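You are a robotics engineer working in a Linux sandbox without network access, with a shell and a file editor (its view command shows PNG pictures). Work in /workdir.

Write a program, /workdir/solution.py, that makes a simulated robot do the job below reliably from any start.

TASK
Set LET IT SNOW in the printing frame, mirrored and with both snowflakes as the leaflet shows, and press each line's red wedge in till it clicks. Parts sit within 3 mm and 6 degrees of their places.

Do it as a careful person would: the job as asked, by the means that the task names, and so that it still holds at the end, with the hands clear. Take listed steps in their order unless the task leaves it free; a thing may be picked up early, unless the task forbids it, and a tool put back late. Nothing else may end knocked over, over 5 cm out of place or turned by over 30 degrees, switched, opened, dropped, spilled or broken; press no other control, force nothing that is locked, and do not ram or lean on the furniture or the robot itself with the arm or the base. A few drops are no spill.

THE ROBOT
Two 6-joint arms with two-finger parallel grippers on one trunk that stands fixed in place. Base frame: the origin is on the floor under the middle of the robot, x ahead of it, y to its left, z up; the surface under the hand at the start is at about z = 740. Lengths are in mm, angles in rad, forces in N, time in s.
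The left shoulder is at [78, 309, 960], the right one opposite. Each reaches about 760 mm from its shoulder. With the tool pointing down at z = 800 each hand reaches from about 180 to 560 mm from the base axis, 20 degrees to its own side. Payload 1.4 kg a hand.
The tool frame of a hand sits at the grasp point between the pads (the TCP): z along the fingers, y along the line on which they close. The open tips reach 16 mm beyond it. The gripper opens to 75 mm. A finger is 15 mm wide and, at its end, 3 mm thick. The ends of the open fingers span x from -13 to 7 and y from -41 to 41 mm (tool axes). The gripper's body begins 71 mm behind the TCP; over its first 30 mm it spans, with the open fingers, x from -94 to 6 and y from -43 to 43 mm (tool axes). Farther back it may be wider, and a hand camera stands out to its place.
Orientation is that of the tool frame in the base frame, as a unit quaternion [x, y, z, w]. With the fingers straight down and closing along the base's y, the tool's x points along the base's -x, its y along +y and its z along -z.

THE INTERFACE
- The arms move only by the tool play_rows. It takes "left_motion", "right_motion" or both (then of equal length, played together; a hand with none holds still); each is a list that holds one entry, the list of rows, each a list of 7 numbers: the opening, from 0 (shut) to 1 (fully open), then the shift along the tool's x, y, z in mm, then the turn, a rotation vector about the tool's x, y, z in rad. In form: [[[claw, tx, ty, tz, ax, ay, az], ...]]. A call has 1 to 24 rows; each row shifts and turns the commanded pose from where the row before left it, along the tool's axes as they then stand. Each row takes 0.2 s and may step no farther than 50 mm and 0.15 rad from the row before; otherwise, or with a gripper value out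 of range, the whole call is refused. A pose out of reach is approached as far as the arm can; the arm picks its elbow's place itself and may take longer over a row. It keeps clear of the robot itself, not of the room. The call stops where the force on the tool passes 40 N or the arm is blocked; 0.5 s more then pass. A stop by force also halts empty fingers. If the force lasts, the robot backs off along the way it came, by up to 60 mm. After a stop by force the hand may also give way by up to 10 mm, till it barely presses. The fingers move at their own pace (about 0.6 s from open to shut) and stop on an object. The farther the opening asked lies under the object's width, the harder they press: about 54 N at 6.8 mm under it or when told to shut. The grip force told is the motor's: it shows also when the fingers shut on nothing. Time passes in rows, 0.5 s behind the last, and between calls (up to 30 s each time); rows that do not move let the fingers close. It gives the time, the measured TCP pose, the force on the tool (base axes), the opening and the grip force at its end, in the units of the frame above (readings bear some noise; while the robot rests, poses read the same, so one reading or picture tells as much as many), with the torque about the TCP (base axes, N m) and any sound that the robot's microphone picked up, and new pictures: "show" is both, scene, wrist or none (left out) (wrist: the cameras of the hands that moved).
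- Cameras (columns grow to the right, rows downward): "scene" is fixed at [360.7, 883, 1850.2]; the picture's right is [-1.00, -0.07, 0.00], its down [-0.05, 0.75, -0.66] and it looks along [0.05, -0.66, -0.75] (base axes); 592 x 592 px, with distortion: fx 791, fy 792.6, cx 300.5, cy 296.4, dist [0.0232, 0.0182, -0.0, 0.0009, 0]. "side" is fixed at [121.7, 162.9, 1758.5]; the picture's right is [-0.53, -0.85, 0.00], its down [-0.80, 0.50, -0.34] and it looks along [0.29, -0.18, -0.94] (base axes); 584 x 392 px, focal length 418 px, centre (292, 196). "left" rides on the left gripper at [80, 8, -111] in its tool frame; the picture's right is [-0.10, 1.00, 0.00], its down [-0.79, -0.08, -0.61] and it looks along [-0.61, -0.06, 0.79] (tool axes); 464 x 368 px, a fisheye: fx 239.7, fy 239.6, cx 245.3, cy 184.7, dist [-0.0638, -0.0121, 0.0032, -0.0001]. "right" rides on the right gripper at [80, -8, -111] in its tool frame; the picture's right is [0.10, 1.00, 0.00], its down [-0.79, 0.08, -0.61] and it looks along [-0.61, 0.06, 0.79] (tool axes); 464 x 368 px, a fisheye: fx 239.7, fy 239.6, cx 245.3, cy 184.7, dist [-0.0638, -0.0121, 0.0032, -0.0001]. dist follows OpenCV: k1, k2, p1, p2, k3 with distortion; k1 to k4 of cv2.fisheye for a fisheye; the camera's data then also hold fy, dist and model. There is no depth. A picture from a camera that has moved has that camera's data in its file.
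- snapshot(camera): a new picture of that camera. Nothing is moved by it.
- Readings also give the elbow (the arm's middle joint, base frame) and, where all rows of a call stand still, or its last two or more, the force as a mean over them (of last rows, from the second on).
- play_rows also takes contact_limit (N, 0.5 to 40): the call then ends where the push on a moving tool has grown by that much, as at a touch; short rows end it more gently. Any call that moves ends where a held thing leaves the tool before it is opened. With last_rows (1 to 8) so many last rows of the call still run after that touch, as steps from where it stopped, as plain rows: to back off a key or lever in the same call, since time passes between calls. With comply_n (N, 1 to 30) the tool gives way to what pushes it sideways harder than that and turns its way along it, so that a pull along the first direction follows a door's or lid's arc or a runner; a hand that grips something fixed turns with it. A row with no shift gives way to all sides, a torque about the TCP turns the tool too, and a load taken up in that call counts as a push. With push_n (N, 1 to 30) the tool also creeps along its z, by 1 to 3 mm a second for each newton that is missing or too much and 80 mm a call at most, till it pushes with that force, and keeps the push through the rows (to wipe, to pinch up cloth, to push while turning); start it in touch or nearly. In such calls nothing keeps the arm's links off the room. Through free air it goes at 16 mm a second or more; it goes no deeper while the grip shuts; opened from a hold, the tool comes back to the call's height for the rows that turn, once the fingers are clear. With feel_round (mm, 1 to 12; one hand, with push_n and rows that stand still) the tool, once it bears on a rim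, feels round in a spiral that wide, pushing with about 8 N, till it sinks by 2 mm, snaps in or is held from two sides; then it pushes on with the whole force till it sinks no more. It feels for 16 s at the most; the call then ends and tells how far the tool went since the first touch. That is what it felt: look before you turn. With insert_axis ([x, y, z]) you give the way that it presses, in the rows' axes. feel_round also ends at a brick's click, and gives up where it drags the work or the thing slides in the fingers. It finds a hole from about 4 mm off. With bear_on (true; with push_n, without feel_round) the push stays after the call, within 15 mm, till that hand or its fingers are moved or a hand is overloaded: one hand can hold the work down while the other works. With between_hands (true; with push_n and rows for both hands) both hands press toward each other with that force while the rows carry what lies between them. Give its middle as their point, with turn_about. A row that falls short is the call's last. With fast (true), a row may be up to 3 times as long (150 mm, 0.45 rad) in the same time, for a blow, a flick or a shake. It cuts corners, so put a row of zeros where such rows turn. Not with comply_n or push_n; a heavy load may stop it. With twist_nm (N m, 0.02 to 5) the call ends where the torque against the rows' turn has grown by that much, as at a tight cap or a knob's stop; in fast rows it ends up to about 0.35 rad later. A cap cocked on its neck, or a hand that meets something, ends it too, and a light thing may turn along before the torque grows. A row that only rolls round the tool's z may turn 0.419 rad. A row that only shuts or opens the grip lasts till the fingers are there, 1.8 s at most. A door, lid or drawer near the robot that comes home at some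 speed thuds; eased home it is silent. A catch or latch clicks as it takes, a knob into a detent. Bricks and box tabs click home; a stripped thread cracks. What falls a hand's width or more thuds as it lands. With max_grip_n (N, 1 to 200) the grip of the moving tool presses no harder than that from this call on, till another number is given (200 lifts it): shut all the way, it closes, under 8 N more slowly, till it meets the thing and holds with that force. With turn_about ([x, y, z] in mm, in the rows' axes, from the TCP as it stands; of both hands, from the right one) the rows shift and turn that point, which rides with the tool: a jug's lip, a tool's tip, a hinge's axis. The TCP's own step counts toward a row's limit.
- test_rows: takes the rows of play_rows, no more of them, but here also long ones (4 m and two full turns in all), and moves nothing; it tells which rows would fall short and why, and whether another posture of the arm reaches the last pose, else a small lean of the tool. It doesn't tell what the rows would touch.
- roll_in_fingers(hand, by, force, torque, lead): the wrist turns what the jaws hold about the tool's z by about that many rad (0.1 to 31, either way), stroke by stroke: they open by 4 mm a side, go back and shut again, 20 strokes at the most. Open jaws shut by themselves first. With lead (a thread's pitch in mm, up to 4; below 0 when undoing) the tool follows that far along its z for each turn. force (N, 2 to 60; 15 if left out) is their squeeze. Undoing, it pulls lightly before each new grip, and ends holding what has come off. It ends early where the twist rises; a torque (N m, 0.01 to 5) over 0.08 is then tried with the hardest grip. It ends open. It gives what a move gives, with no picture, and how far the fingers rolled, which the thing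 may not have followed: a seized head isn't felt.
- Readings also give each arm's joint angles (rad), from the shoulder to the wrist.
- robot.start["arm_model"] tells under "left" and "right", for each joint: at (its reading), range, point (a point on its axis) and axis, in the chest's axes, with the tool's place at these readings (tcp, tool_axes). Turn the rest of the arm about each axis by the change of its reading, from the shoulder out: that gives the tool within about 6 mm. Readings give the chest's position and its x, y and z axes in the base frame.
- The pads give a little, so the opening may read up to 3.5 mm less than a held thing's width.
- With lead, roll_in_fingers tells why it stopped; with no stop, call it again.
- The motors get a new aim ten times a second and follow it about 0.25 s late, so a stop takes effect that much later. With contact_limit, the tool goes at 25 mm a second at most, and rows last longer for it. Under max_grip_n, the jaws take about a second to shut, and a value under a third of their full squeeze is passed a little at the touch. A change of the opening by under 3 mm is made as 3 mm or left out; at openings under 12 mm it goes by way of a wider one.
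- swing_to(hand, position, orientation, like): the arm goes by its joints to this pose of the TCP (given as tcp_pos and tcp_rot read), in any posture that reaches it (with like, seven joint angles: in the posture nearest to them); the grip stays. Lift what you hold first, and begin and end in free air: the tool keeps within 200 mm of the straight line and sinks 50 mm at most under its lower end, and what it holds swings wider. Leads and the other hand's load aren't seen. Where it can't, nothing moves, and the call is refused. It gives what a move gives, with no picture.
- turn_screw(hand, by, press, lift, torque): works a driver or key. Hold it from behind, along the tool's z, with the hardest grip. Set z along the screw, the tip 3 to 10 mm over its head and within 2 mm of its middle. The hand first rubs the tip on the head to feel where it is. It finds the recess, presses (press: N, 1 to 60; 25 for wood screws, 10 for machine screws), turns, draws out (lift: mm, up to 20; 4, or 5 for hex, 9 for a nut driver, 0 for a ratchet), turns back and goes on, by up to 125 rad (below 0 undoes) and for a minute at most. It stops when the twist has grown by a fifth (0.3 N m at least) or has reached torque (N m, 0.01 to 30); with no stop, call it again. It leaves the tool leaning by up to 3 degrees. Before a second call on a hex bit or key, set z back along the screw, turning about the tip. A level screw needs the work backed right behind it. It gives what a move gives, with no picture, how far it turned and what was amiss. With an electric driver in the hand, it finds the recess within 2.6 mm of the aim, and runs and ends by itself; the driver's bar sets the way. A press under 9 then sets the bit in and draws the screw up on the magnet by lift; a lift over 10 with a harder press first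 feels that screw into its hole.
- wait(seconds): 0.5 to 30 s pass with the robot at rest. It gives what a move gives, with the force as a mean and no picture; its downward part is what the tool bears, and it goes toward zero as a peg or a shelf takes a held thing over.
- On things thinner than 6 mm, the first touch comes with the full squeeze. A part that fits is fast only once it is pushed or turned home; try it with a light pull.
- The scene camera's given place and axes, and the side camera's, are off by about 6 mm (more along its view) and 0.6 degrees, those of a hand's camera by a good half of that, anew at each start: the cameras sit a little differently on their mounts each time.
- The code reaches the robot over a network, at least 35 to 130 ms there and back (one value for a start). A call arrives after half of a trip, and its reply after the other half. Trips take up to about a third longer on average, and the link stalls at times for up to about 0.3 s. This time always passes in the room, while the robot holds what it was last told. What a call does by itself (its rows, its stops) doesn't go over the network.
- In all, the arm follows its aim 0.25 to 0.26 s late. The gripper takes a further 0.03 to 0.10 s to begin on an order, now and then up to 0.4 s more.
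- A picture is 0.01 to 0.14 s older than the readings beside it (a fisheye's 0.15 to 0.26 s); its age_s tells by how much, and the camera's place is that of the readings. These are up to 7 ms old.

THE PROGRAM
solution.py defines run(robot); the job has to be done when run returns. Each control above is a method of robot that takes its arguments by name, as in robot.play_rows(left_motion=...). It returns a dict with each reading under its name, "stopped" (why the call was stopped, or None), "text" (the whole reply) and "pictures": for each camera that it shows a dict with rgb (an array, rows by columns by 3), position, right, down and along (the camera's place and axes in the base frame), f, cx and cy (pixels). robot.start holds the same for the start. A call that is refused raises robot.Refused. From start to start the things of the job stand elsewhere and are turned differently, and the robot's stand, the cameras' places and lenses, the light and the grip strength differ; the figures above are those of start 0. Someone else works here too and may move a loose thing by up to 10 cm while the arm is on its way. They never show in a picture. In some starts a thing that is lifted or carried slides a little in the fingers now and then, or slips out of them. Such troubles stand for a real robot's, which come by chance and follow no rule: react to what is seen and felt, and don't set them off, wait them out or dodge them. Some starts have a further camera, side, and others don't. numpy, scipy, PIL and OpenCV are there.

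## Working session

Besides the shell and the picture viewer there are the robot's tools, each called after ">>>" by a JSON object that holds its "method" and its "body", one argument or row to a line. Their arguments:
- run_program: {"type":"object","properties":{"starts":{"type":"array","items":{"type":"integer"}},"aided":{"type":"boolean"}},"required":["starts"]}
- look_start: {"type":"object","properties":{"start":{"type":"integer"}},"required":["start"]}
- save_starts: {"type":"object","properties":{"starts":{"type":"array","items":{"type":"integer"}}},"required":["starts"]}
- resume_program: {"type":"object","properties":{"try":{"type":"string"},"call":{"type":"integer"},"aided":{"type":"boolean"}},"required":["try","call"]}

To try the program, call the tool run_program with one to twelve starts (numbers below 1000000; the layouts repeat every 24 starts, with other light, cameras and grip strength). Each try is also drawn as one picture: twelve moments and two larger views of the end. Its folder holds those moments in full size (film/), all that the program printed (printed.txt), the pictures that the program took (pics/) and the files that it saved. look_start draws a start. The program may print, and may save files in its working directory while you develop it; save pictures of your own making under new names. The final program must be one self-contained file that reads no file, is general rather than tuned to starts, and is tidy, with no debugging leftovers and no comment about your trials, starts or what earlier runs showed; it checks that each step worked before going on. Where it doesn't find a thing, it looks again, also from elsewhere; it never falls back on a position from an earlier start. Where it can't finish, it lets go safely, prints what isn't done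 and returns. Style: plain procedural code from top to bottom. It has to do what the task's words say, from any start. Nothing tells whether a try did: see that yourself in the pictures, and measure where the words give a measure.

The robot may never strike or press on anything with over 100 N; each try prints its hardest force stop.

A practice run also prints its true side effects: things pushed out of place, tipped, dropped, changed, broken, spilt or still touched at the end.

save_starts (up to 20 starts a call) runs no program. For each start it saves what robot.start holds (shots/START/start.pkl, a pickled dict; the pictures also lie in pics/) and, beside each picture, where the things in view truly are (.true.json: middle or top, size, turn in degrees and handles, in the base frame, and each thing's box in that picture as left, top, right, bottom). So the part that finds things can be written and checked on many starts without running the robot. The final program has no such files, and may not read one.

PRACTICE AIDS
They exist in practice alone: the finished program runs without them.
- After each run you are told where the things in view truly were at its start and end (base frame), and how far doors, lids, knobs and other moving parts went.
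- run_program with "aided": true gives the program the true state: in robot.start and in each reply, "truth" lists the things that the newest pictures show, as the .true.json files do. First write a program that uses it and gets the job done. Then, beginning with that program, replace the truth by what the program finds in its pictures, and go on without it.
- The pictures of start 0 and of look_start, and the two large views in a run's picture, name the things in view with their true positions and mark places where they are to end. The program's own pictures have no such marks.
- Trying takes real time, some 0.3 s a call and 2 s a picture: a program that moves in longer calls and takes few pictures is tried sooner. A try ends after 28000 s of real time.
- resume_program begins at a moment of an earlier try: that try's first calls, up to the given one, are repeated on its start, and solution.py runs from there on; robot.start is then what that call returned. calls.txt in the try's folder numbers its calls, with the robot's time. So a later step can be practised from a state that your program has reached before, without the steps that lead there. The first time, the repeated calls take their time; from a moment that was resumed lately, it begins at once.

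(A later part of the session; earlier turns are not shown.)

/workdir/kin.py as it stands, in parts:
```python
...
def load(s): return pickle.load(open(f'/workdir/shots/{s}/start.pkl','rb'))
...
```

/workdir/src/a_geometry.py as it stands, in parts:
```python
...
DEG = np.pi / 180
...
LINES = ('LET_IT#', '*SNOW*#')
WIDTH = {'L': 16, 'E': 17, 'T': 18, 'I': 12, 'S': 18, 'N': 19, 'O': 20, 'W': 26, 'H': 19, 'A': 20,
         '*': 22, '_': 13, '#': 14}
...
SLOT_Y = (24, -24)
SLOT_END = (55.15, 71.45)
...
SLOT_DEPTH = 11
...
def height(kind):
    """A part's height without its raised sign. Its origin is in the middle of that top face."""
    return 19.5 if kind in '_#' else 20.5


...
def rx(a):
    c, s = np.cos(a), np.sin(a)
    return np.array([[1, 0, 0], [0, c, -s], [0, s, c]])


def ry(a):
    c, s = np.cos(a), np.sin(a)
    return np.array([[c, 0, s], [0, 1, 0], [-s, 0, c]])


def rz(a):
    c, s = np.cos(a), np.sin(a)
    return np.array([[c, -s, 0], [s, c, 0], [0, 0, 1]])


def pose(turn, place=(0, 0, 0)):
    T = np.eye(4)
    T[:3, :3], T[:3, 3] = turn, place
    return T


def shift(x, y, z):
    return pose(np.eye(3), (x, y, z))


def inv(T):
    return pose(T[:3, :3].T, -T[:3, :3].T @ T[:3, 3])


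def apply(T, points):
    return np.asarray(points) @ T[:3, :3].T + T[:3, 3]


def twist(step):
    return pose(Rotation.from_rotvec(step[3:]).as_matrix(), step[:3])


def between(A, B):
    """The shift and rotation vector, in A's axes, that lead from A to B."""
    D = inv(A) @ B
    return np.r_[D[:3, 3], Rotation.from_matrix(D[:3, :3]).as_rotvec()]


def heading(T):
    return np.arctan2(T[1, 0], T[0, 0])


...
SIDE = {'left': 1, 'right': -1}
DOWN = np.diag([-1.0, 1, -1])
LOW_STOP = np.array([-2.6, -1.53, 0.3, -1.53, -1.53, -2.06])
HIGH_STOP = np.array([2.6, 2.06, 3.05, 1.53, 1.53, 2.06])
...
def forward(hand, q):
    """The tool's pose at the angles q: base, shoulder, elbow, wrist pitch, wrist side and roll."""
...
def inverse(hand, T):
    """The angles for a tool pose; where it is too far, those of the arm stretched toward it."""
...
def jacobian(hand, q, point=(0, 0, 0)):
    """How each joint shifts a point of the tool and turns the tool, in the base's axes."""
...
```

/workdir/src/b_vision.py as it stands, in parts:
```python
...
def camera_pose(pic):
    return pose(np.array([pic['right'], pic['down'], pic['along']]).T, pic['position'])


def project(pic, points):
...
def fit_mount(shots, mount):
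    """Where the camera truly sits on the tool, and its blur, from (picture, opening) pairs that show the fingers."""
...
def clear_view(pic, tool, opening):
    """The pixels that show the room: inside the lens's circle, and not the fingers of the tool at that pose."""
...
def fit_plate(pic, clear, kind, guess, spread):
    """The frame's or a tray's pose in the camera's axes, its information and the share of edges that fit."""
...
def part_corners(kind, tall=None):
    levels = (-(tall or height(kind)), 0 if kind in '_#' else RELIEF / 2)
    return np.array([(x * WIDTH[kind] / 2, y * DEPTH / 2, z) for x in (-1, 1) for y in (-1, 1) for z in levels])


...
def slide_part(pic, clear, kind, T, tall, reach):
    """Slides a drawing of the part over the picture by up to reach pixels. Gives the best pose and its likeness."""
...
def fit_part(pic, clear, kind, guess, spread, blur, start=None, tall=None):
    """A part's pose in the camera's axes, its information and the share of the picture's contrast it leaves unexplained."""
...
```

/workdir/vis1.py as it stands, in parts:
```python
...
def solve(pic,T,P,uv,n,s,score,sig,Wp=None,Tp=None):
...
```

```bash
cd /workdir; cat > src/c_robot.py <<'E'
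# ---------------------------------------------------------------- what is known of the arms and the things

# An arm's true angles are its readings, plus a fixed offset, a part that wanders as it moves, backlash and sag.
OFFSET, WANDER, BACKLASH, SAG, STAND = slice(0, 6), slice(6, 12), slice(12, 18), slice(18, 24), slice(24, 27)
ARM_MEAN = np.r_[np.zeros(12), np.full(6, 0.004), np.zeros(9)]
ARM_SPREAD = np.r_[0.015, 0.015, 0.015, 0.03, 0.03, 0.04, np.full(6, 0.005), np.full(6, 0.003),
                   0, 0.004, 0.004, 0.01, 0.01, 0, 2, 2, 2]

STATE = {}
ARMS = {}
THINGS = {}


def add_unknowns(mean, spread):
    n, m = len(STATE['mean']), len(mean)
    STATE['mean'] = np.r_[STATE['mean'], mean]
    STATE['cov'] = np.pad(STATE['cov'], (0, m)) + np.diag(np.r_[np.zeros(n), np.square(spread)])
    return np.arange(n, n + m)


def read_pose(reply, hand):
    return pose(Rotation.from_quat(reply[hand + '_tcp_rot']).as_matrix(), reply[hand + '_tcp_pos'])


def levers(hand, q):
    return -jacobian(hand, q, (-44, 0, -130))[2] / 100 - [0, 4, 2.5, 0, 0, 0]


def begin(robot):
    STATE.update(robot=robot, mean=np.zeros(0), cov=np.zeros((0, 0)))
    THINGS.clear()
    for hand in SIDE:
        T = read_pose(robot.start, hand)
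        ARMS[hand] = {'index': add_unknowns(ARM_MEAN, ARM_SPREAD), 'aim': T, 'read': inverse(hand, T),
                      'play': np.zeros(6), 'claw': 1.0, 'held': None, 'blur': 0.9,
                      'mount': inv(T) @ camera_pose(robot.start['pictures'][hand]),
                      'lag': {1: np.array([9, 30, 12, 30, 20, 19]) / 1000, -1: np.array([9, 30, 22, 24, 20, 19]) / 1000},
                      'kick': {1: np.array([9, 30, 12, 30, 20, 19]) / 1000, -1: np.array([9, 30, 22, 24, 20, 19]) / 1000}}
    take_readings(robot.start)


def take_readings(reply):
    for hand, arm in ARMS.items():
        read = inverse(hand, read_pose(reply, hand))
        moved = read - arm['read']
        arm.update(read=read, play=np.clip(arm['play'] + moved / 0.006, -1, 1), levers=levers(hand, read),
                   opening=reply[hand + '_width'], force=np.array(reply[hand + '_force']))
        keep = np.exp(-0.01 - 2 * abs(moved) - np.linalg.norm(moved))
        i = arm['index'][WANDER]
        STATE['mean'][i] *= keep
        STATE['cov'][i] *= keep[:, None]
        STATE['cov'][:, i] *= keep
        STATE['cov'][i, i] += ARM_SPREAD[WANDER] ** 2 * (1 - keep ** 2)


def angles(hand, mean=None):
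    """The arm's true angles, as far as they are known."""
    arm = ARMS[hand]
    x = (STATE['mean'] if mean is None else mean)[arm['index']]
    return arm['read'] + x[OFFSET] + x[WANDER] - x[BACKLASH] * arm['play'] + x[SAG] * arm['levers']


def tool(hand, mean=None):
    """The tool's true pose, as far as it is known."""
    mean = STATE['mean'] if mean is None else mean
    return shift(*mean[ARMS[hand]['index'][STAND]]) @ forward(hand, angles(hand, mean))


def angles_for(hand, T):
    return inverse(hand, shift(*-STATE['mean'][ARMS[hand]['index'][STAND]]) @ T)


def readings_for(hand, q, play):
    """What the arm will read at these true angles, with its backlash taken up that way."""
    x = STATE['mean'][ARMS[hand]['index']]
    keep = np.exp(-np.linalg.norm(q - angles(hand)))
    return q - x[OFFSET] - x[WANDER] * keep + x[BACKLASH] * play - x[SAG] * levers(hand, q)


def note(name, kind, T, spread):
    """Enters a thing that rests level at the pose T, forgetting where it was before."""
    if name not in THINGS:
        THINGS[name] = {'index': add_unknowns(np.zeros(3), np.zeros(3))}
    THINGS[name].update(kind=kind, z=T[2, 3], where='loose')
    i = THINGS[name]['index']
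    STATE['mean'][i] = T[0, 3], T[1, 3], heading(T)
    STATE['cov'][i] = STATE['cov'][:, i] = 0
    loosen(name, spread)


def loosen(name, spread):
    i = THINGS[name]['index']
    STATE['cov'][i, i] += np.array([spread[0], spread[0], spread[1]]) ** 2


def place_of(name, mean=None):
    thing = THINGS[name]
    if thing['where'] == 'set':
        return place_of('frame', mean) @ thing['seat']
    x, y, turn = (STATE['mean'] if mean is None else mean)[thing['index']]
    return pose(rz(turn), (x, y, thing['z']))


def expect(hand, name):
    """A thing's expected pose in the camera's axes, how that depends on the unknowns, and its covariance."""
    def view(mean):
        return inv(tool(hand, mean) @ ARMS[hand]['mount']) @ place_of(name, mean)

    T, J = view(STATE['mean']), np.zeros((6, len(STATE['mean'])))
    for i in np.r_[ARMS[hand]['index'], THINGS[name]['index']]:
        mean = STATE['mean'].copy()
        mean[i] += 1e-5
        J[:, i] = between(T, view(mean)) / 1e-5
    if THINGS[name]['kind'] in WIDTH:
        sight = T[:3, :3].T @ T[:3, 3] / np.linalg.norm(T[:3, 3])
        doubt = np.diag(np.array([0.2, 0.2, 0.2, 2 * DEG, 2 * DEG, 0.4 * DEG]) ** 2)
        doubt[:3, :3] += np.outer(sight, sight) * (np.linalg.norm(T[:3, 3]) / 100) ** 4
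    else:
        doubt = np.diag(np.array([0.15, 0.1, 0.2, 0.1 * DEG, 0.1 * DEG, 0.05 * DEG]) ** 2)
    return T, J, J @ STATE['cov'] @ J.T + doubt


def learn(expected, J, spread, found, info):
    """Updates the unknowns with a pose that was fitted under the expectation, and that fit's information."""
    gain = STATE['cov'] @ J.T @ np.linalg.inv(spread)
    STATE['mean'] += gain @ between(expected, found)
    cov = STATE['cov'] - gain @ (spread - np.linalg.inv(info + np.linalg.inv(spread))) @ gain.T
    STATE['cov'] = (cov + cov.T) / 2


def surprise(expected, spread, found):
    step = between(expected, found)
    return step @ np.linalg.solve(spread, step)


# ---------------------------------------------------------------- moving

def play(hand, commands, **options):
    """Sends the arm through these commanded angles, in as many rows as the limits of a row ask for."""
    arm, rows = ARMS[hand], []
    aim = arm['aim']
    for command in commands:
        goal = forward(hand, command)
        step = between(aim, goal)
        for left in range(int(max(np.linalg.norm(step[:3]) / 49, np.linalg.norm(step[3:]) / 0.148)) + 1, 0, -1):
            step = between(aim, goal) / left
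            aim = aim @ twist(step)
            rows.append([float(v) for v in (arm['claw'], *step)])
    for first in range(0, len(rows), 24):
        last = first + 24 >= len(rows)
        reply = STATE['robot'].play_rows(**{hand + '_motion': [rows[first:first + 24]]},
                                         **{k: v for k, v in options.items() if last or k != 'show'})
        take_readings(reply)
        if reply['stopped'] or 'out of reach' in reply['text']:
            arm['aim'] = read_pose(reply, hand)
            return reply
    arm['aim'] = aim
    return reply


def lag(arm, way, table='lag'):
    """How far each command has to lead its joint to move it that way; for no way, the middle of the dead band."""
    up, down = arm[table][1], arm[table][-1]
    return np.where(way > 0, up, np.where(way < 0, -down, (up - down) / 2))


def follow(hand, path, show=False):
    """Moves through a list of true angles, one to a row, with each command leading its joint by its friction."""
    arm = ARMS[hand]
    here, slack, commands = angles(hand), arm['play'], []
    steps = np.diff([here] + list(path), axis=0)
    began = arm['read']
    for q, step in zip(path, steps):
        way = np.sign(step) * (abs(step) > 0.0003)
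        slack = np.where(way, way, slack)
        goal = readings_for(hand, q, slack)
        commands.append(goal + lag(arm, way))
    reply = play(hand, commands + [commands[-1], goal + lag(arm, 0 * way)], **({'show': 'wrist'} if show else {}))
    for j in np.flatnonzero((way * (arm['read'] - began) > 0.015) & (abs(steps[-1]) < 0.05) & (not reply['stopped'])):
        arm['lag'][way[j]][j] += np.clip(0.4 * way[j] * (goal - arm['read'])[j], -0.003, 0.003)
    return reply


def line_to(start, goal, pace):
    """Poses along the straight line to goal, pace mm apart."""
    step = between(start, goal)
    n = int(max(np.linalg.norm(step[:3]) / pace, np.linalg.norm(step[3:]) / 0.012 / pace)) + 1
    return [start @ twist(step * (i + 1) / n) for i in range(n)]


def glide(hand, goal, pace=6, show=False):
    return follow(hand, [angles_for(hand, T) for T in line_to(tool(hand), goal, pace)], show)


def swing(hand, goal, show=False):
    """Goes by the joints, so that the wrist takes the way round that it can, and evenly in height."""
    start, a, b = tool(hand), angles(hand), angles_for(hand, goal)
    n = int(max(np.linalg.norm(goal[:3, 3] - start[:3, 3]) / 35, abs(b - a).sum() / 0.16)) + 2
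    path = []
    for share in np.sin(np.arange(1, n + 1) / n * np.pi / 2):
        T = forward(hand, a + (b - a) * share)
        T[:3, 3] = start[:3, 3] + (goal[:3, 3] - start[:3, 3]) * share
        path.append(angles_for(hand, T))
    return follow(hand, path, show)


def miss(hand, goal, point):
    """How far a point of the tool and the tool's turn are from the goal, in the goal's own level axes."""
    now, level = tool(hand), level_axes(goal)
    turn = Rotation.from_matrix(goal[:3, :3] @ now[:3, :3].T).as_rotvec()
    return np.r_[level.T @ (apply(goal, point) - apply(now, point)), level.T @ turn]


def level_axes(T):
    """Axes with z up and y along the line on which the fingers close."""
    return rz(np.arctan2(-T[0, 1], T[1, 1]))


def settle(hand, goal, allowed, point=(0, 0, 16)):
    """Nudges single joints past their friction till the tool is as near the goal as allowed."""
    arm, axes = ARMS[hand], np.kron(np.eye(2), level_axes(goal).T)
    gain = np.array([0.45, 0.85, 0.85, 0.85, 0.85, 0.85])
    for _ in range(10):
        off = miss(hand, goal, point) / allowed
        if abs(off).max() < 1:
            return True
        J = axes @ jacobian(hand, angles(hand), point) / allowed[:, None]
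        scatter = ((J * [0.0012, 0.003, 0.002, 0.0015, 0.0015, 0.0015]) ** 2).sum(0)
        options = []
        for chosen in np.unpackbits(np.arange(1, 64, dtype=np.uint8)[:, None], axis=1)[:, 2:]:
            A = J * chosen
            step = np.linalg.solve(A.T @ A + 300 * np.eye(6), A.T @ off)
            options.append((((off - A @ step) ** 2).sum() + 300 * step @ step + scatter @ chosen, step))
        step = min(options, key=lambda option: option[0])[1]
        way, began = np.sign(step) * (abs(step) > 1e-6), arm['read']
        step = step + abs(way) * (way - arm['play']) * np.maximum(STATE['mean'][arm['index'][BACKLASH]], 0)
        pulse = began + lag(arm, way, 'kick') + step / gain
        play(hand, [pulse, pulse, began + step + lag(arm, 0 * way)])
        short = way * (step - arm['read'] + began) / gain
        for j in np.flatnonzero(way):
            stuck = way[j] * (arm['read'] - began)[j] < 0.0005
            arm['kick'][way[j]][j] += 0.002 + 0.5 * short[j] if stuck else np.clip(0.5 * short[j], -0.004, 0.004)
    return False


def set_fingers(hand, opening, **options):
    arm = ARMS[hand]
    arm['claw'] = opening / 75
    return play(hand, [inverse(hand, arm['aim'])] * 2, **options)


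def resync(hand):
    """After a stop the commanded pose is uncertain; a swing to the present pose, in free air, fixes it again."""
    T = forward(hand, ARMS[hand]['read'])
    take_readings(STATE['robot'].swing_to(hand=hand, position=T[:3, 3].tolist(),
                                          orientation=Rotation.from_matrix(T[:3, :3]).as_quat().tolist()))
    ARMS[hand]['aim'] = T


# ---------------------------------------------------------------- looking

def snap(hand):
    return STATE['robot'].snapshot(camera=hand)['pictures'][hand]


def part_view(hand, name):
    """A part's pose in the camera's axes."""
    arm = ARMS[hand]
    if arm['held'] == name:
        return inv(arm['mount']) @ arm['grip']
    return inv(tool(hand) @ arm['mount']) @ place_of(name)


def shown_height(name):
    return height(THINGS[name]['kind']) - SLOT_DEPTH * (THINGS[name]['where'] == 'set')


def unhidden(hand, pic, name):
    """The pixels in which neither the fingers nor other parts get in the way of this thing."""
    arm = ARMS[hand]
    clear = clear_view(pic, inv(arm['mount']), arm['opening'])
    others = np.ones_like(clear)
    parts = [n for n, t in THINGS.items() if t['kind'] in WIDTH and (t['where'] in ('loose', 'set') or n == arm['held'])]
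    views = {n: part_view(hand, n) for n in parts}
    for n in sorted(parts, key=lambda n: -np.linalg.norm(views[n][:3, 3])):
        corners = apply(views[n], part_corners(THINGS[n]['kind'], shown_height(n)))
        if corners[:, 2].min() > 20:
            hull = cv2.convexHull(np.int32(project(pic, corners) * 8))
            cv2.fillConvexPoly(others, hull, int(n == name), shift=3)
            if n != name:
                cv2.polylines(others, [hull], True, 0, 3, shift=3)
    return clear & others


def see_plate(hand, pic, name):
    expected, J, spread = expect(hand, name)
    fit = fit_plate(pic, unhidden(hand, pic, name), THINGS[name]['kind'], expected, spread)
    trace('plate', name, fit and (round(fit[2], 2), round(surprise(expected, spread, fit[0]), 1), between(expected, fit[0]) * UNITS))
    if fit is None or fit[2] < 0.7 or surprise(expected, spread, fit[0]) > 60:
        return False
    learn(expected, J, spread, *fit[:2])
    return True


def track_part(hand, pic, name, expected, spread):
    """Fits a part near where it is expected, searching as far as the spread asks."""
    kind, clear, tall = THINGS[name]['kind'], unhidden(hand, pic, name), shown_height(name)
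    reach = np.clip(3 * np.sqrt(spread[:3, :3].diagonal().max()) * pic['f'] / np.linalg.norm(expected[:3, 3]), 4, 30)
    start, likeness = slide_part(pic, clear, kind, expected, tall, int(reach))
    fit = fit_part(pic, clear, kind, expected, spread, ARMS[hand]['blur'], start, tall) if likeness > 0.4 else None
    trace('part', name, round(likeness, 2), fit and (round(fit[2], 2), round(surprise(expected, spread, fit[0]), 1), between(expected, fit[0]) * UNITS))
    return fit if fit and fit[2] < 0.25 and surprise(expected, spread, fit[0]) < 60 else None


def see_part(hand, pic, name):
    expected, J, spread = expect(hand, name)
    fit = track_part(hand, pic, name, expected, spread)
    if fit:
        learn(expected, J, spread, *fit[:2])
    return bool(fit)


def see_held(hand, pic):
    """Measures how the part sits in the fingers."""
    arm = ARMS[hand]
    expected = inv(arm['mount']) @ arm['grip']
    spread = np.diag(np.array([2, 0.5, 1.5, 0.5 * DEG, 3 * DEG, 0.5 * DEG]) ** 2)
    fit = track_part(hand, pic, arm['held'], expected, spread)
    if fit:
        arm['grip'] = arm['mount'] @ fit[0]
    return bool(fit)


E
cat > src/dev.py <<'E'
import pickle, time
np.set_printoptions(precision=2, suppress=True, linewidth=200)
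UNITS = np.array([1, 1, 1, 1 / DEG, 1 / DEG, 1 / DEG])
LOG = []
TEXT = []
def trace(*a):
    TEXT.append(f'[{len(LOG)}] ' + ' '.join(str(x).replace('np.float64', '').replace('array', '') for x in a))
class Spy:
    def __init__(s, robot): s.r = robot; s.start = robot.start; s.Refused = robot.Refused
    def __getattr__(s, n):
        def f(**kw):
            r = getattr(s.r, n)(**kw); LOG.append((n, kw, r))
            odd = [l for l in r['text'].split('\n') if any(w in l for w in ('reach', 'sound', 'stop', 'click', 'thud', 'felt'))]
            if r['stopped'] or odd: trace('REPLY', r['stopped'], odd)
            return r
        return f
_run = run
def run(robot):
    LOG.clear(); TEXT.clear()
    try: _run(Spy(robot))
    except Exception:
        import traceback; trace(traceback.format_exc()); print(traceback.format_exc())
    finally:
        open('trace.txt', 'w').write('\n'.join(TEXT)); pickle.dump((robot.start, LOG), open('log.pkl', 'wb')); print('calls', len(LOG), 'cpu', round(time.process_time()))
E
cat > src/x_exp.py <<'E'
def grasp(turn, tilt):
    """The tool's pose in a part's axes."""
    R = rz(turn * np.pi / 2) @ ry(-tilt) @ DOWN
    low = min((R @ c)[2] for c in ([5, 0, 16], [-3, 0, 16]))
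    return pose(R, (-(R @ [0, 0, 11])[0], -(R @ [0, 0, 11])[1], -8.5 - low))

def seat(line, k):
    x = SLOT_END[line] - sum(WIDTH[c] for c in LINES[line][:k]) - WIDTH[LINES[line][k]] / 2
    return shift(x, SLOT_Y[line], height(LINES[line][k]) - SLOT_DEPTH)

def margin(hand, T):
    q = inverse(hand, T); return min((q - LOW_STOP).min(), (HIGH_STOP - q).min())

def up(T, z): return shift(0, 0, z) @ T

def pick(hand, name, G):
    arm = ARMS[hand]; arm['claw'] = 44 / 75
    swing(hand, up(place_of(name) @ G, 60))
    glide(hand, up(place_of(name) @ G, 25), 10)
    pic = snap(hand); ok = see_part(hand, pic, name)
    for n, t in THINGS.items():
        if n != name and t['kind'] in WIDTH and t['where'] == 'loose' and np.linalg.norm((place_of(n) - place_of(name))[:3, 3]) < 80: see_part(hand, pic, n)
    glide(hand, place_of(name) @ G); trace('after glide', miss(hand, place_of(name) @ G, (0, 0, 16)) * UNITS)
    for _ in range(3):
        n0 = len(LOG); ok = settle(hand, place_of(name) @ G, np.array([1.2, 1.5, .9, 1.5 * DEG, 1 * DEG, 2 * DEG]))
        see_part(hand, snap(hand), name); m = miss(hand, place_of(name) @ G, (0, 0, 16)); trace('settled', ok, len(LOG) - n0 - 1, m * UNITS)
        if (abs(m[:3]) < [1.8, 2.5, 1.3]).all(): break
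    g = inv(tool(hand)) @ place_of(name); d = between(inv(G), g); arm['grip'] = inv(G) @ twist(d * [1, 0, 1, 0, 1, 0])
    set_fingers(hand, 0, max_grip_n=25); arm['held'] = name; THINGS[name]['where'] = 'held'; trace('width', arm['opening'])
    glide(hand, up(tool(hand), 40), 10); see_held(hand, snap(hand)); trace('grip', between(inv(G), arm['grip']) * UNITS)

def block_in_frame(hand, S): return between(place_of('frame') @ S, tool(hand) @ ARMS[hand]['grip']) * UNITS

def run(robot):
    begin(robot)
    for t in robot.start['truth']:
        n = t['name']; T = pose(rz(t['yaw'] * DEG), t['centre'])
        if n == 'printing frame': T[2, 3] = 757; note('frame', 'frame', T, (1, .01))
        elif 'block' in n or 'wedge' in n:
            k = n.split()[1].upper() if 'letter' in n else '*' if 'snow' in n else '_' if 'blank' in n else '#'
            T[2, 3] = 744 + height(k); note(k + str(len(THINGS)), k, T, (1, .01))
    def park(h): swing(h, pose(rz(SIDE[h] * .3) @ DOWN, (290, 380 * SIDE[h], 900)))
    for h in SIDE: park(h)
    for h in SIDE:
        shots = [(robot.start['pictures'][h], 75)]; F = place_of('frame'); a = np.arctan2(F[1, 3] - 300 * SIDE[h], F[0, 3] - 60)
        swing(h, pose(rz(a) @ ry(-.2) @ DOWN, (F[0, 3], F[1, 3], 860))); pic = snap(h); shots.append((pic, ARMS[h]['opening']))
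        ARMS[h]['mount'], ARMS[h]['blur'] = fit_mount(shots, ARMS[h]['mount']); see_plate(h, pic, 'frame')
        swing(h, pose(rz(a + .9) @ DOWN, (F[0, 3], F[1, 3], 830))); see_plate(h, snap(h), 'frame')
        swing(h, pose(rz(a - .9) @ DOWN, (F[0, 3], F[1, 3], 830))); see_plate(h, snap(h), 'frame')
        park(h)
    last = None
    for line, k in [(l, k) for l in (0, 1) for k in range(7)][:COUNT]:
        kind = LINES[line][k]; S = seat(line, k)
        name = [n for n, t in THINGS.items() if t['kind'] == kind and t['where'] == 'loose'][0]; hand = 'left' if place_of(name)[1, 3] > 0 else 'right'; arm = ARMS[hand]
        if last and last != hand: park(last)
        last = hand; trace('=====', name, hand)
        a = max((0, 2), key=lambda a: margin(hand, place_of(name) @ grasp(a, 0))); b = max((0, 2), key=lambda a: margin(hand, place_of('frame') @ S @ grasp(a, 0)))
        S = S @ pose(rz((b - a) * np.pi / 2))
        pick(hand, name, grasp(a, 0))
        insert(hand, name, S, line * 7 + k)
    park(last); trace(STATE['mean'][:54].reshape(2, -1) * 1000, [(a['lag'], a['kick']) for a in [{k: {s: v * 1000 for s, v in a[k].items()} for k in ('lag', 'kick')} for a in ARMS.values()]])
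E
cat > src/x_ins.py <<'E'
COUNT = 7
def insert(hand, name, S, k):
    arm = ARMS[hand]; kind = THINGS[name]['kind']; gap = 3.5 if kind != '#' else 1.1
    low = (0, 0, -height(kind))
    def goal(x, y, z, roll=0): return place_of('frame') @ shift(x, y, z) @ S @ shift(*low) @ pose(rx(roll)) @ inv(shift(*low)) @ inv(arm['grip'])
    def look(tag):
        pic = snap(hand); see_plate(hand, pic, 'frame'); see_held(hand, pic); trace(tag, block_in_frame(hand, S), 'F', arm['force'])
    swing(hand, goal(-gap, 0, 60)); glide(hand, goal(-gap, 0, 30), 10); look('above')
    glide(hand, goal(-gap, 0, 14))
    for _ in range(4):
        n0 = len(LOG); pt = apply(arm['grip'], low); ok = settle(hand, goal(-gap, 0, 14), np.array([.8, .3, 1.2, .7 * DEG, 1 * DEG, .3 * DEG]), pt); n0 = len(LOG) - n0
        look(f'hover {ok} {n0}')
        if (abs(miss(hand, goal(-gap, 0, 14), pt)) < [1.2, .4, 1.8, 1 * DEG, 1.5 * DEG, .5 * DEG]).all(): break
    glide(hand, goal(-gap, 0, -1), 2.5); look('down')
    if block_in_frame(hand, S)[2] > 4:
        r = play(hand, [inverse(hand, arm['aim'])] * 2, push_n=8, feel_round=3); trace(r['text'].split('chest axes')[-1][50:], r['stopped']); look('felt'); felt = True
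        arm['aim'] = forward(hand, arm['read'])
    else: felt = False
    if kind != '#': glide(hand, goal(1, 0, 0), 1.5); look('slid')
    THINGS[name].update(where='set', seat=S); arm['held'] = None
    set_fingers(hand, 34); glide(hand, up(tool(hand), 30), 8)
    if felt: resync(hand)
    pic = snap(hand); see_plate(hand, pic, 'frame')
    track_part(hand, pic, name, part_view(hand, name), np.diag(np.array([3, .5, 1, .02, .02, .02]) ** 2))
    glide(hand, up(tool(hand), 30), 15)
E
cat src/a_geometry.py src/b_vision.py src/c_robot.py src/x_exp.py src/x_ins.py src/dev.py > solution.py; python -c "import solution"
```

```text
(no output)
```

>>> {"method": "run_program", "body": {
  "starts": [2],
  "aided": true
}}

```text
start 2: the program ran to its end; ended at 618 s after 380 calls; force stops 1, the hardest at 40 N; side effects: none; picture: runs/008_start2/film.png
truly, at the start (base frame, mm): printing frame middle [356.0, 23.0, 748.0], turned 143.0 degrees; letter l block middle [454.0, -167.0, 756.0], turned -98.0 degrees; letter e block middle [420.0, 280.0, 756.0], turned 75.0 degrees; letter t block middle [380.0, -273.0, 756.0], turned -95.0 degrees; blank space block middle [345.0, 240.0, 754.0], turned -101.0 degrees; letter i block middle [496.0, 319.0, 756.0], turned -11.0 degrees; letter t block middle [385.0, -217.0, 756.0], turned -93.0 degrees; snowflake block middle [407.0, 225.0, 756.0], turned -105.0 degrees; letter s block middle [513.0, -229.0, 756.0], turned 82.0 degrees; letter n block middle [433.0, 334.0, 756.0], turned -106.0 degrees; letter o block middle [391.0, -161.0, 756.0], turned -97.0 degrees; letter w block middle [483.0, 265.0, 756.0], turned -13.0 degrees; snowflake block middle [449.0, -223.0, 756.0], turned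 -93.0 degrees; locking wedge middle [507.0, -285.0, 754.0], turned -96.0 degrees; locking wedge middle [358.0, 295.0, 754.0], turned -104.0 degrees; shallow type tray middle [449.0, -223.0, 744.0], turned -96.0 degrees
truly, at the end (base frame, mm): printing frame middle [356.0, 23.0, 748.0], turned 143.0 degrees; letter l block middle [303.0, 31.0, 762.0], turned -37.0 degrees; letter e block middle [318.0, 22.0, 758.0], turned -37.0 degrees; letter t block middle [331.0, 10.0, 762.0], turned 143.0 degrees; blank space block middle [351.0, -4.0, 756.0], turned -37.0 degrees; letter i block middle [345.0, 5.0, 777.0], turned -39.0 degrees; letter t block middle [377.0, -21.0, 760.0], turned -127.0 degrees; snowflake block middle [407.0, 225.0, 756.0], turned -105.0 degrees; letter s block middle [513.0, -229.0, 756.0], turned 82.0 degrees; letter n block middle [433.0, 334.0, 756.0], turned -106.0 degrees; letter o block middle [391.0, -161.0, 756.0], turned -97.0 degrees; letter w block middle [483.0, 265.0, 756.0], turned -13.0 degrees; snowflake block middle [449.0, -223.0, 756.0], turned -93.0 degrees; locking wedge middle [453.0, -260.0, 754.0], turned -99.0 degrees; locking wedge middle [358.0, 295.0, 754.0], turned -104.0 degrees; shallow type tray middle [420.0, 280.0, 744.0], turned -104.0 degrees
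calls 380 cpu 15
```

```bash
cd /workdir; cut -c1-190 runs/008_start2/trace.txt | head -150
```

```text
[4] plate frame ((0.82), (1.6), ([-1.19,  1.57,  4.33,  0.12,  0.36,  2.55]))
[6] plate frame ((0.89), (2.3), ([-1.36,  3.49, -0.78,  0.15,  0.47, -0.43]))
[8] plate frame ((0.82), (2.1), ([-1.72,  0.65,  2.28,  0.01,  0.51,  0.5 ]))
[12] plate frame ((0.89), (3.1), ([-0.27, -0.41,  4.05, -0.25, -0.65,  3.33]))
[14] plate frame ((0.89), (0.8), ([ 0.55, -1.63,  0.99, -0.33, -0.09, -0.37]))
[16] plate frame ((0.86), (1.2), ([ 2.59, -1.12,  0.21, -0.04, -0.2 ,  0.43]))
[18] ===== L1 right
[21] part L1 0.75 (0.12, (1.4), ([ 1.32,  0.35,  1.34,  0.72, -0.46, -1.04]))
[21] part O10 0.71 (0.08, (1.6), ([ 0.51,  0.22,  1.47, -0.28,  1.01,  0.79]))
[21] part *12 0.89 (0.09, (0.6), ([-0.48, -0.26,  0.87, -0.33,  0.67, -0.08]))
[22] after glide [ 1.23 -1.37  1.16 -0.52 -0.25 -0.1 ]
[25] part L1 0.21 None
[25] settled True 2 [-0.    0.52 -0.51 -0.39 -0.04 -0.07]
[26] width 23.2
[28] part L1 0.34 None
[28] grip [ 0.01  0.   -0.51  0.    0.04  0.  ]
[31] plate frame ((0.91), (3.5), ([ 3.7 , -2.63,  1.47, -0.3 , -0.52, -0.07]))
[31] part L1 0.22 None
[31] above [ 7.79 -1.86 29.08 -0.52 -0.67 -0.06] F [-1.2  0.1  0.7]
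[34] plate frame ((0.91), (1.9), ([-1.21, -1.4 ,  0.72, -0.15,  0.16,  0.  ]))
[34] part L1 0.42 (0.08, (1.0), ([-0.31,  0.09, -1.01,  0.01,  0.2 ,  0.34]))
[34] hover True 1 [ 2.18 -0.94 12.99 -0.42  0.27  0.24] F [ 0.   0.1 -0.5]
[36] plate frame ((0.91), (1.1), ([-0.12,  0.66,  0.03,  0.16,  0.02,  0.04]))
[36] part L1 0.37 None
[36] hover True 1 [ 3.69  0.87 13.48  0.05 -0.26 -0.03] F [-0.5 -1.4 -0.4]
[39] plate frame ((0.91), (0.4), ([ 0.28, -0.16,  0.  ,  0.03, -0.05,  0.02]))
[39] part L1 0.38 None
[39] hover True 2 [ 3.48 -0.17 13.43 -0.19 -0.2  -0.05] F [ 0.1 -1.  -0.6]
[41] plate frame ((0.91), (0.8), ([-0.13,  0.29, -0.5 ,  0.09, -0.03, -0.05]))
[41] part L1 0.39 None
[41] down [ 3.1   2.71 11.91  0.55 -0.1  -0.  ] F [-0.8 -0.5  6.7]
[42] 0.0, 1.0]] None
[43] plate frame ((0.92), (3.7), ([-0.  ,  1.22, -3.22,  0.4 , -0.16, -0.13]))
[43] part L1 0.35 None
[43] felt [ 3.13  3.77 10.92  2.35 -1.27 -0.38] F [-0.3  0.5  8.5]
[45] plate frame ((0.91), (3.2), ([ 0.74,  1.07, -1.53,  0.21, -0.19, -0.06]))
[45] part L1 0.43 (0.07, (9.9), ([0.27, 0.03, 0.93, 1.17, 0.77, 1.  ]))
[45] slid [ 3.36  4.5  11.97  2.44 -0.62  1.49] F [ 0.  -0.6 11.7]
[49] plate frame ((0.92), (2.8), ([-1.3 , -0.98,  1.91, -0.24,  0.18, -0.02]))
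[49] part L1 0.36 None
[52] ===== E2 left
[55] part E2 0.87 (0.05, (1.5), ([ 2.05,  1.99,  0.95,  0.37, -0.14, -0.15]))
[55] part *7 0.92 (0.07, (1.7), ([-1.37, -0.87, -0.11, -0.54,  0.17, -0.54]))
[55] part N9 0.77 (0.1, (0.7), ([ 1.3 ,  0.08,  1.92, -0.29,  0.95, -0.06]))
[55] part W11 0.94 (0.04, (1.7), ([-1.2 , -0.42, -0.49,  0.82, -0.13,  0.18]))
[55] part #14 0.91 (0.03, (2.6), ([-0.66, -0.02, -1.24, -0.84,  2.28,  0.66]))
[56] after glide [ 0.33 -0.72  0.36 -0.14 -0.18  0.15]
[57] part E2 0.83 (0.05, (1.9), ([-2.05,  0.09,  1.02,  0.01,  1.87, -0.27]))
[57] settled True 0 [-1.09 -0.71  0.45 -0.13 -0.06 -0.07]
[58] width 23.2
[60] part E2 0.53 (0.21, (57.3), ([-2.88,  0.05, -0.19, -1.35, 19.94,  0.96]))
[60] grip [-3.98  0.05  0.27 -1.35 19.87  0.96]
[64] plate frame ((0.86), (3.7), ([-2.28,  1.34,  1.89,  0.22,  0.35,  0.51]))
[64] part E2 -0.0 None
[64] above [-1.31  1.05 28.28  0.15  0.98 -0.58] F [ 1.1 -0.3  0. ]
[71] plate frame ((0.86), (1.5), ([ 0.26,  1.47,  0.13, -0.02,  0.04, -0.16]))
[71] part E2 -0.0 None
[71] hover True 5 [ 3.47  1.16 13.68  0.32  0.13  0.19] F [-0.8  0.9 -0.5]
[77] plate frame ((0.85), (1.0), ([-0.03, -0.45,  0.05, -0.07,  0.08,  0.17]))
[77] part E2 0.05 None
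[77] hover True 5 [ 3.2  -0.38 13.7  -0.14  0.21 -0.01] F [-0.1 -0.5  0.4]
[79] plate frame ((0.86), (0.1), ([-0.07,  0.06, -0.02, -0.02,  0.04, -0.  ]))
[79] part E2 0.05 None
[79] hover True 1 [ 3.36  0.21 13.74 -0.04  0.17  0.01] F [ 0.3 -0.9 -0.8]
[81] plate frame ((0.85), (0.3), ([-0.34,  0.02,  0.54,  0.03,  0.1 , -0.01]))
[81] part E2 0.27 None
[81] down [ 4.18 -0.01  1.39 -0.17 -0.14  0.01] F [0.7 0.9 1.6]
[83] plate frame ((0.85), (2.0), ([ 1.08,  0.39, -2.2 , -0.04, -0.28, -0.12]))
[83] part E2 0.3 None
[83] slid [ 1.55  0.08  1.33 -0.27 -0.47  0.32] F [ 1.2 -0.6 -0.2]
[86] plate frame ((0.84), (0.9), ([ 1.1 , -0.02, -1.14, -0.04, -0.11,  0.05]))
[86] part E2 0.17 None
[88] ===== T3 right
[91] part T3 0.74 (0.07, (3.5), ([ 2.41, -1.08,  0.41,  1.91,  1.94, -0.85]))
[91] part T6 0.86 (0.03, (2.1), ([ 0.46, -0.15, -1.09,  1.34,  0.32, -0.66]))
[92] after glide [ 0.1   1.59  1.06  0.19 -0.01  0.02]
[94] part T3 0.34 None
[94] settled True 1 [-0.55  0.34 -0.5  -0.33  0.2   0.27]
[95] width 23.2
[97] part T3 -0.1 None
[97] grip [ 0.52  0.   -0.5   0.   -0.2   0.  ]
[101] plate frame ((0.91), (0.8), ([ 0.38, -0.51, -0.13, -0.16, -0.2 ,  0.04]))
[101] part T3 0.13 None
[101] above [-4.05  0.05 30.62 -0.04  0.08  0.45] F [0.3 1.  0.2]
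[113] plate frame ((0.9), (2.5), ([ 2.8 ,  0.27, -1.1 ,  0.06, -0.09,  0.34]))
[113] part T3 0.14 None
[113] hover False 10 [-9.05 -2.69 20.58  0.2  -0.12  0.09] F [ 0.8 -2.1  3.2]
[124] plate frame ((0.9), (0.7), ([-0.22,  0.22,  0.43, -0.07, -0.06,  0.07]))
[124] part T3 0.27 None
[124] hover False 10 [-2.13 -0.5  15.25  1.45  0.5   0.11] F [-0.4  0.1 -0.5]
[135] plate frame ((0.9), (1.0), ([-1.25,  0.58, -0.48,  0.06, -0.05, -0.16]))
[135] part T3 0.26 None
[135] hover False 10 [-2.87 -1.51 14.75  1.18 -0.02  0.19] F [ 0.1 -0.1 -0.4]
[146] plate frame ((0.9), (0.6), ([ 0.05, -0.51,  0.06, -0.15,  0.03,  0.15]))
[146] part T3 0.3 None
[146] hover False 10 [-3.39  0.12 13.86  1.46 -0.03 -0.13] F [-0.4  0.3  0.3]
[148] plate frame ((0.89), (4.9), ([ 1.89, -0.85, -0.45, -0.14,  0.05,  0.25]))
[148] part T3 0.41 (0.08, (31.1), ([  4.81,   0.17,  -3.22,   0.7 , -12.96,   0.08]))
[148] down [ -0.94  -2.27   5.27   0.22 -14.36   0.01] F [ 1.6 -0.4  6.3]
[149] 0.0, 1.0]] None
[150] plate frame ((0.86), (5.3), ([-2.41,  1.42, -1.96,  0.24,  0.19, -0.27]))
[150] part T3 0.35 None
[150] felt [ -1.03  -3.08   4.63  -3.68 -14.58   1.07] F [1.5 1.5 9.2]
[152] plate frame ((0.87), (0.6), ([ 0.18,  0.22, -0.24, -0.02,  0.04, -0.13]))
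[152] part T3 0.32 None
[152] slid [ 0.74 -3.64  3.43 -1.17  0.23  0.15] F [-1.1  1.5 10.5]
[156] plate frame ((0.86), (1.0), ([ 0.82, -0.81,  0.74, -0.15,  0.02,  0.12]))
[156] part T3 0.3 None
[159] ===== _4 left
[163] part _4 0.96 (0.03, (4.6), ([-2.2 , -1.18,  0.83,  2.65, -1.65,  1.08]))
[163] part *7 0.91 (0.05, (2.0), ([ 0.38, -0.38,  1.92,  0.57,  0.75, -0.25]))
[163] part #14 0.75 (0.03, (2.2), ([-0.23,  0.03,  1.13, -0.39, -2.51, -0.29]))
[164] after glide [ 0.07  1.37  0.28  0.36  0.   -0.07]
[165] part _4 0.94 (0.04, (1.4), ([-0.22, -0.07,  0.17,  0.91, -0.18, -0.62]))
[165] settled True 0 [ 0.02  1.28  0.21  0.33  0.02 -0.39]
[166] width 23.2
[168] part _4 0.66 (0.19, (34.4), ([ -9.  ,  -0.26,  -0.51,  -0.67, -10.08,   0.42]))
[168] grip [ -8.97  -0.27  -0.28  -0.67 -10.06   0.42]
[172] plate frame ((0.9), (1.9), ([ 0.26,  1.39,  1.65, -0.2 , -0.06, -0.36]))
[172] part _4 0.7 (0.31, (19.2), ([-2.07,  0.73,  5.57,  0.5 ,  3.08, -0.17]))
[172] above [ 2.9   1.1  29.45 -0.19 -0.3   0.69] F [-2.1  2.1 -0.6]
[180] plate frame ((0.89), (0.8), ([ 0.9 ,  0.56, -0.13,  0.04, -0.23,  0.07]))
[180] part _4 0.65 (0.44, (2.3), ([ 2.6 ,  0.38, -0.18, -0.  , -0.72,  0.03]))
[180] hover True 6 [ 3.99  0.3  13.99  0.62 -0.28  0.01] F [ 0.3  1.  -1.7]
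[182] plate frame ((0.89), (0.3), ([-0.22,  0.12,  0.17,  0.02,  0.04,  0.01]))
[182] part _4 0.65 (0.44, (10.8), ([ 3.08, -0.74,  2.75, -0.06,  4.97,  0.18]))
[182] hover True 1 [ 3.76 -0.1  14.07  0.53 -0.29  0.  ] F [ 1.5 -1.6 -0.5]
[184] plate frame ((0.87), (0.1), ([-0.01, -0.16,  0.15, -0.02,  0.02, -0.  ]))
[184] part _4 0.37 None
[184] down [ 3.36 -0.21  2.8  -0.03 -0.44  0.02] F [-1.8  1.   3. ]
[186] plate frame ((0.88), (1.0), ([ 0.3 ,  0.68, -0.06,  0.01, -0.07, -0.1 ]))
[186] part _4 0.27 None
[186] slid [ 2.93 -0.23  2.55 -0.03 -1.01  0.04] F [ 1.3 -0.1  1.7]
[189] plate frame ((0.82), (0.6), ([-0.22,  0.02, -0.72, -0.07,  0.01, -0.05]))
[189] part _4 0.86 (0.09, (12.8), ([ 9.  ,  0.44,  1.37,  0.81, -0.9 , -0.04]))
[190] ===== I5 left
[193] part I5 0.34 None
[193] part N9 0.88 (0.1, (2.5), ([-2.  , -1.21,  0.72, -0.51,  0.22, -0.73]))
[193] part W11 0.91 (0.07, (0.9), ([-0.09,  0.58, -0.49,  0.38, -0.01,  0.12]))
[194] after glide [ 0.63  0.48 -1.11  0.06 -0.09  0.22]
[196] part I5 -0.02 None
[196] settled True 1 [-0.39 -0.35 -0.33 -0.21  0.22  0.22]
[197] width 23.2
[199] part I5 -0.01 None
[199] grip [-0.36  0.   -0.33  0.    0.22  0.  ]
[202] plate frame ((0.91), (0.8), ([-0.88,  1.14,  1.15,  0.12,  0.15,  0.06]))
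[202] part I5 0.15 None
[202] above [ 1.15  1.03 28.29 -0.03  0.69 -0.05] F [ 0.4 -1.3  0.2]
[214] plate frame ((0.91), (0.6), ([ 0.48,  0.42, -0.85, -0.07, -0.11,  0.  ]))
[214] part I5 0.27 None
```

View /workdir/runs/008_start2/film.png

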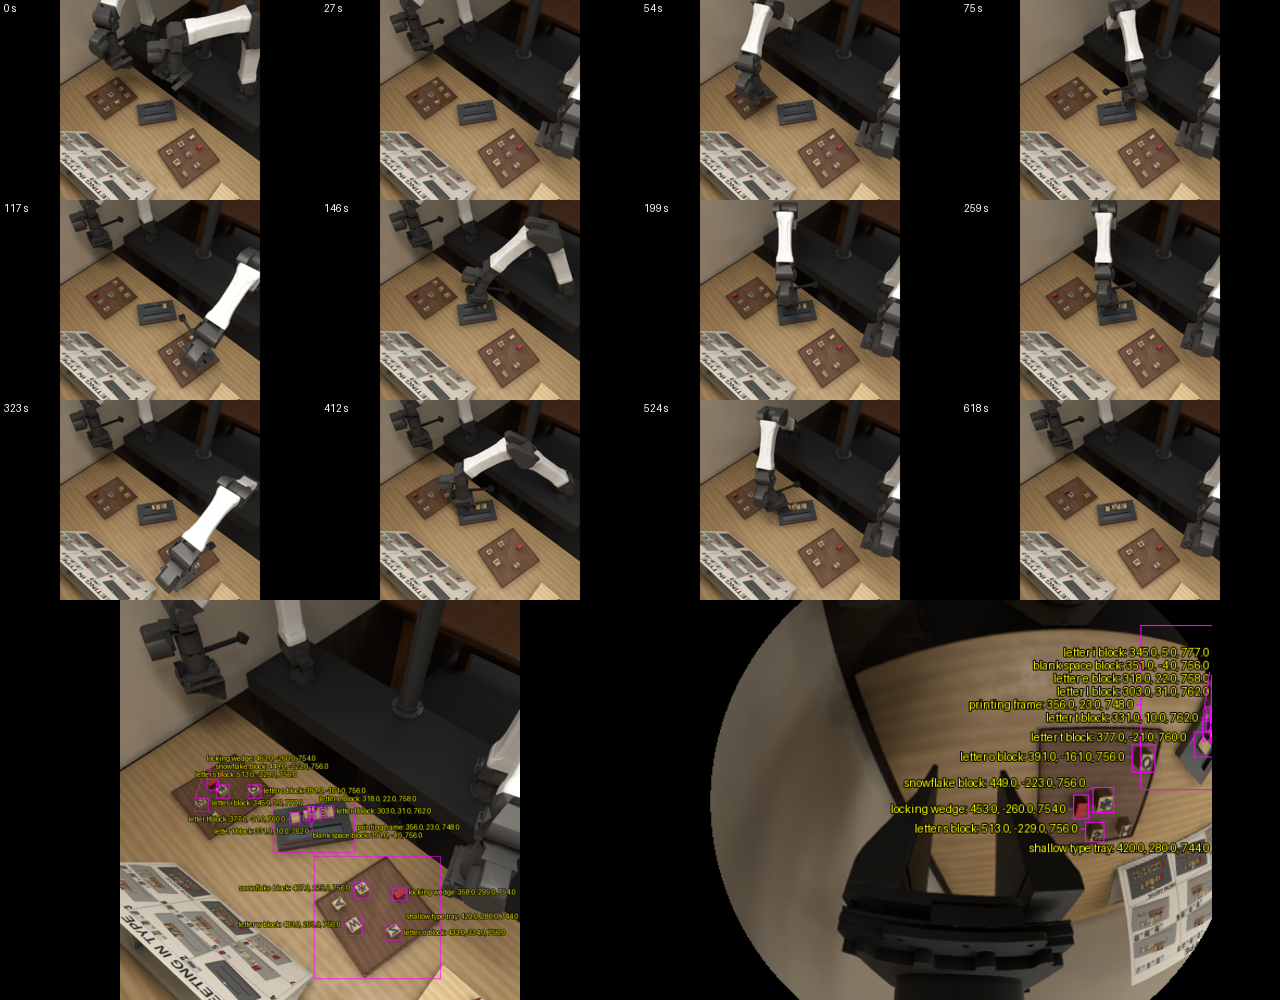

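```bash
cd /workdir; cat > view.py <<'E'
import sys,pickle,cv2,numpy as np
# view.py run zoom cols [full] i j k ...   (numbers as in trace.txt: the picture of the last call before that mark)
d,z,cols=sys.argv[1],float(sys.argv[2]),int(sys.argv[3]);a=sys.argv[4:];box=(170,85,320,215)
if a[0]=='full': box=(0,0,464,260);a=a[1:]
if a[0]=='wide': box=(120,40,370,230);a=a[1:]
st,L=pickle.load(open(f'runs/{d}/log.pkl','rb'));ims=[];ids=[]
for s in a:
    if '-' in s: lo,hi=map(int,s.split('-'));ids+=[i for i in range(lo,min(hi,len(L))+1) if L[i-1][2].get('pictures')]
    else: ids.append(int(s))
for i in ids:
    j=i
    while not L[j-1][2].get('pictures'): j-=1
    c,p=list(L[j-1][2]['pictures'].items())[0];im=p['rgb'][box[1]:box[3],box[0]:box[2]].astype(float)
    im=(255*np.clip(im/np.percentile(im,99),0,1)**.75).astype(np.uint8);im=cv2.resize(im,None,fx=z,fy=z,interpolation=cv2.INTER_CUBIC)
    cv2.putText(im,f'{j} {c[0]}',(3,16),0,.55,(255,255,0),1);ims.append(im)
ims+=[ims[0]*0]*(-len(ims)%cols)
cv2.imwrite('v/a.png',np.vstack([np.hstack(ims[i:i+cols]) for i in range(0,len(ims),cols)])[...,::-1])
E
python view.py 008_start2 2.5 5 21-101
```

```text
(no output)
```

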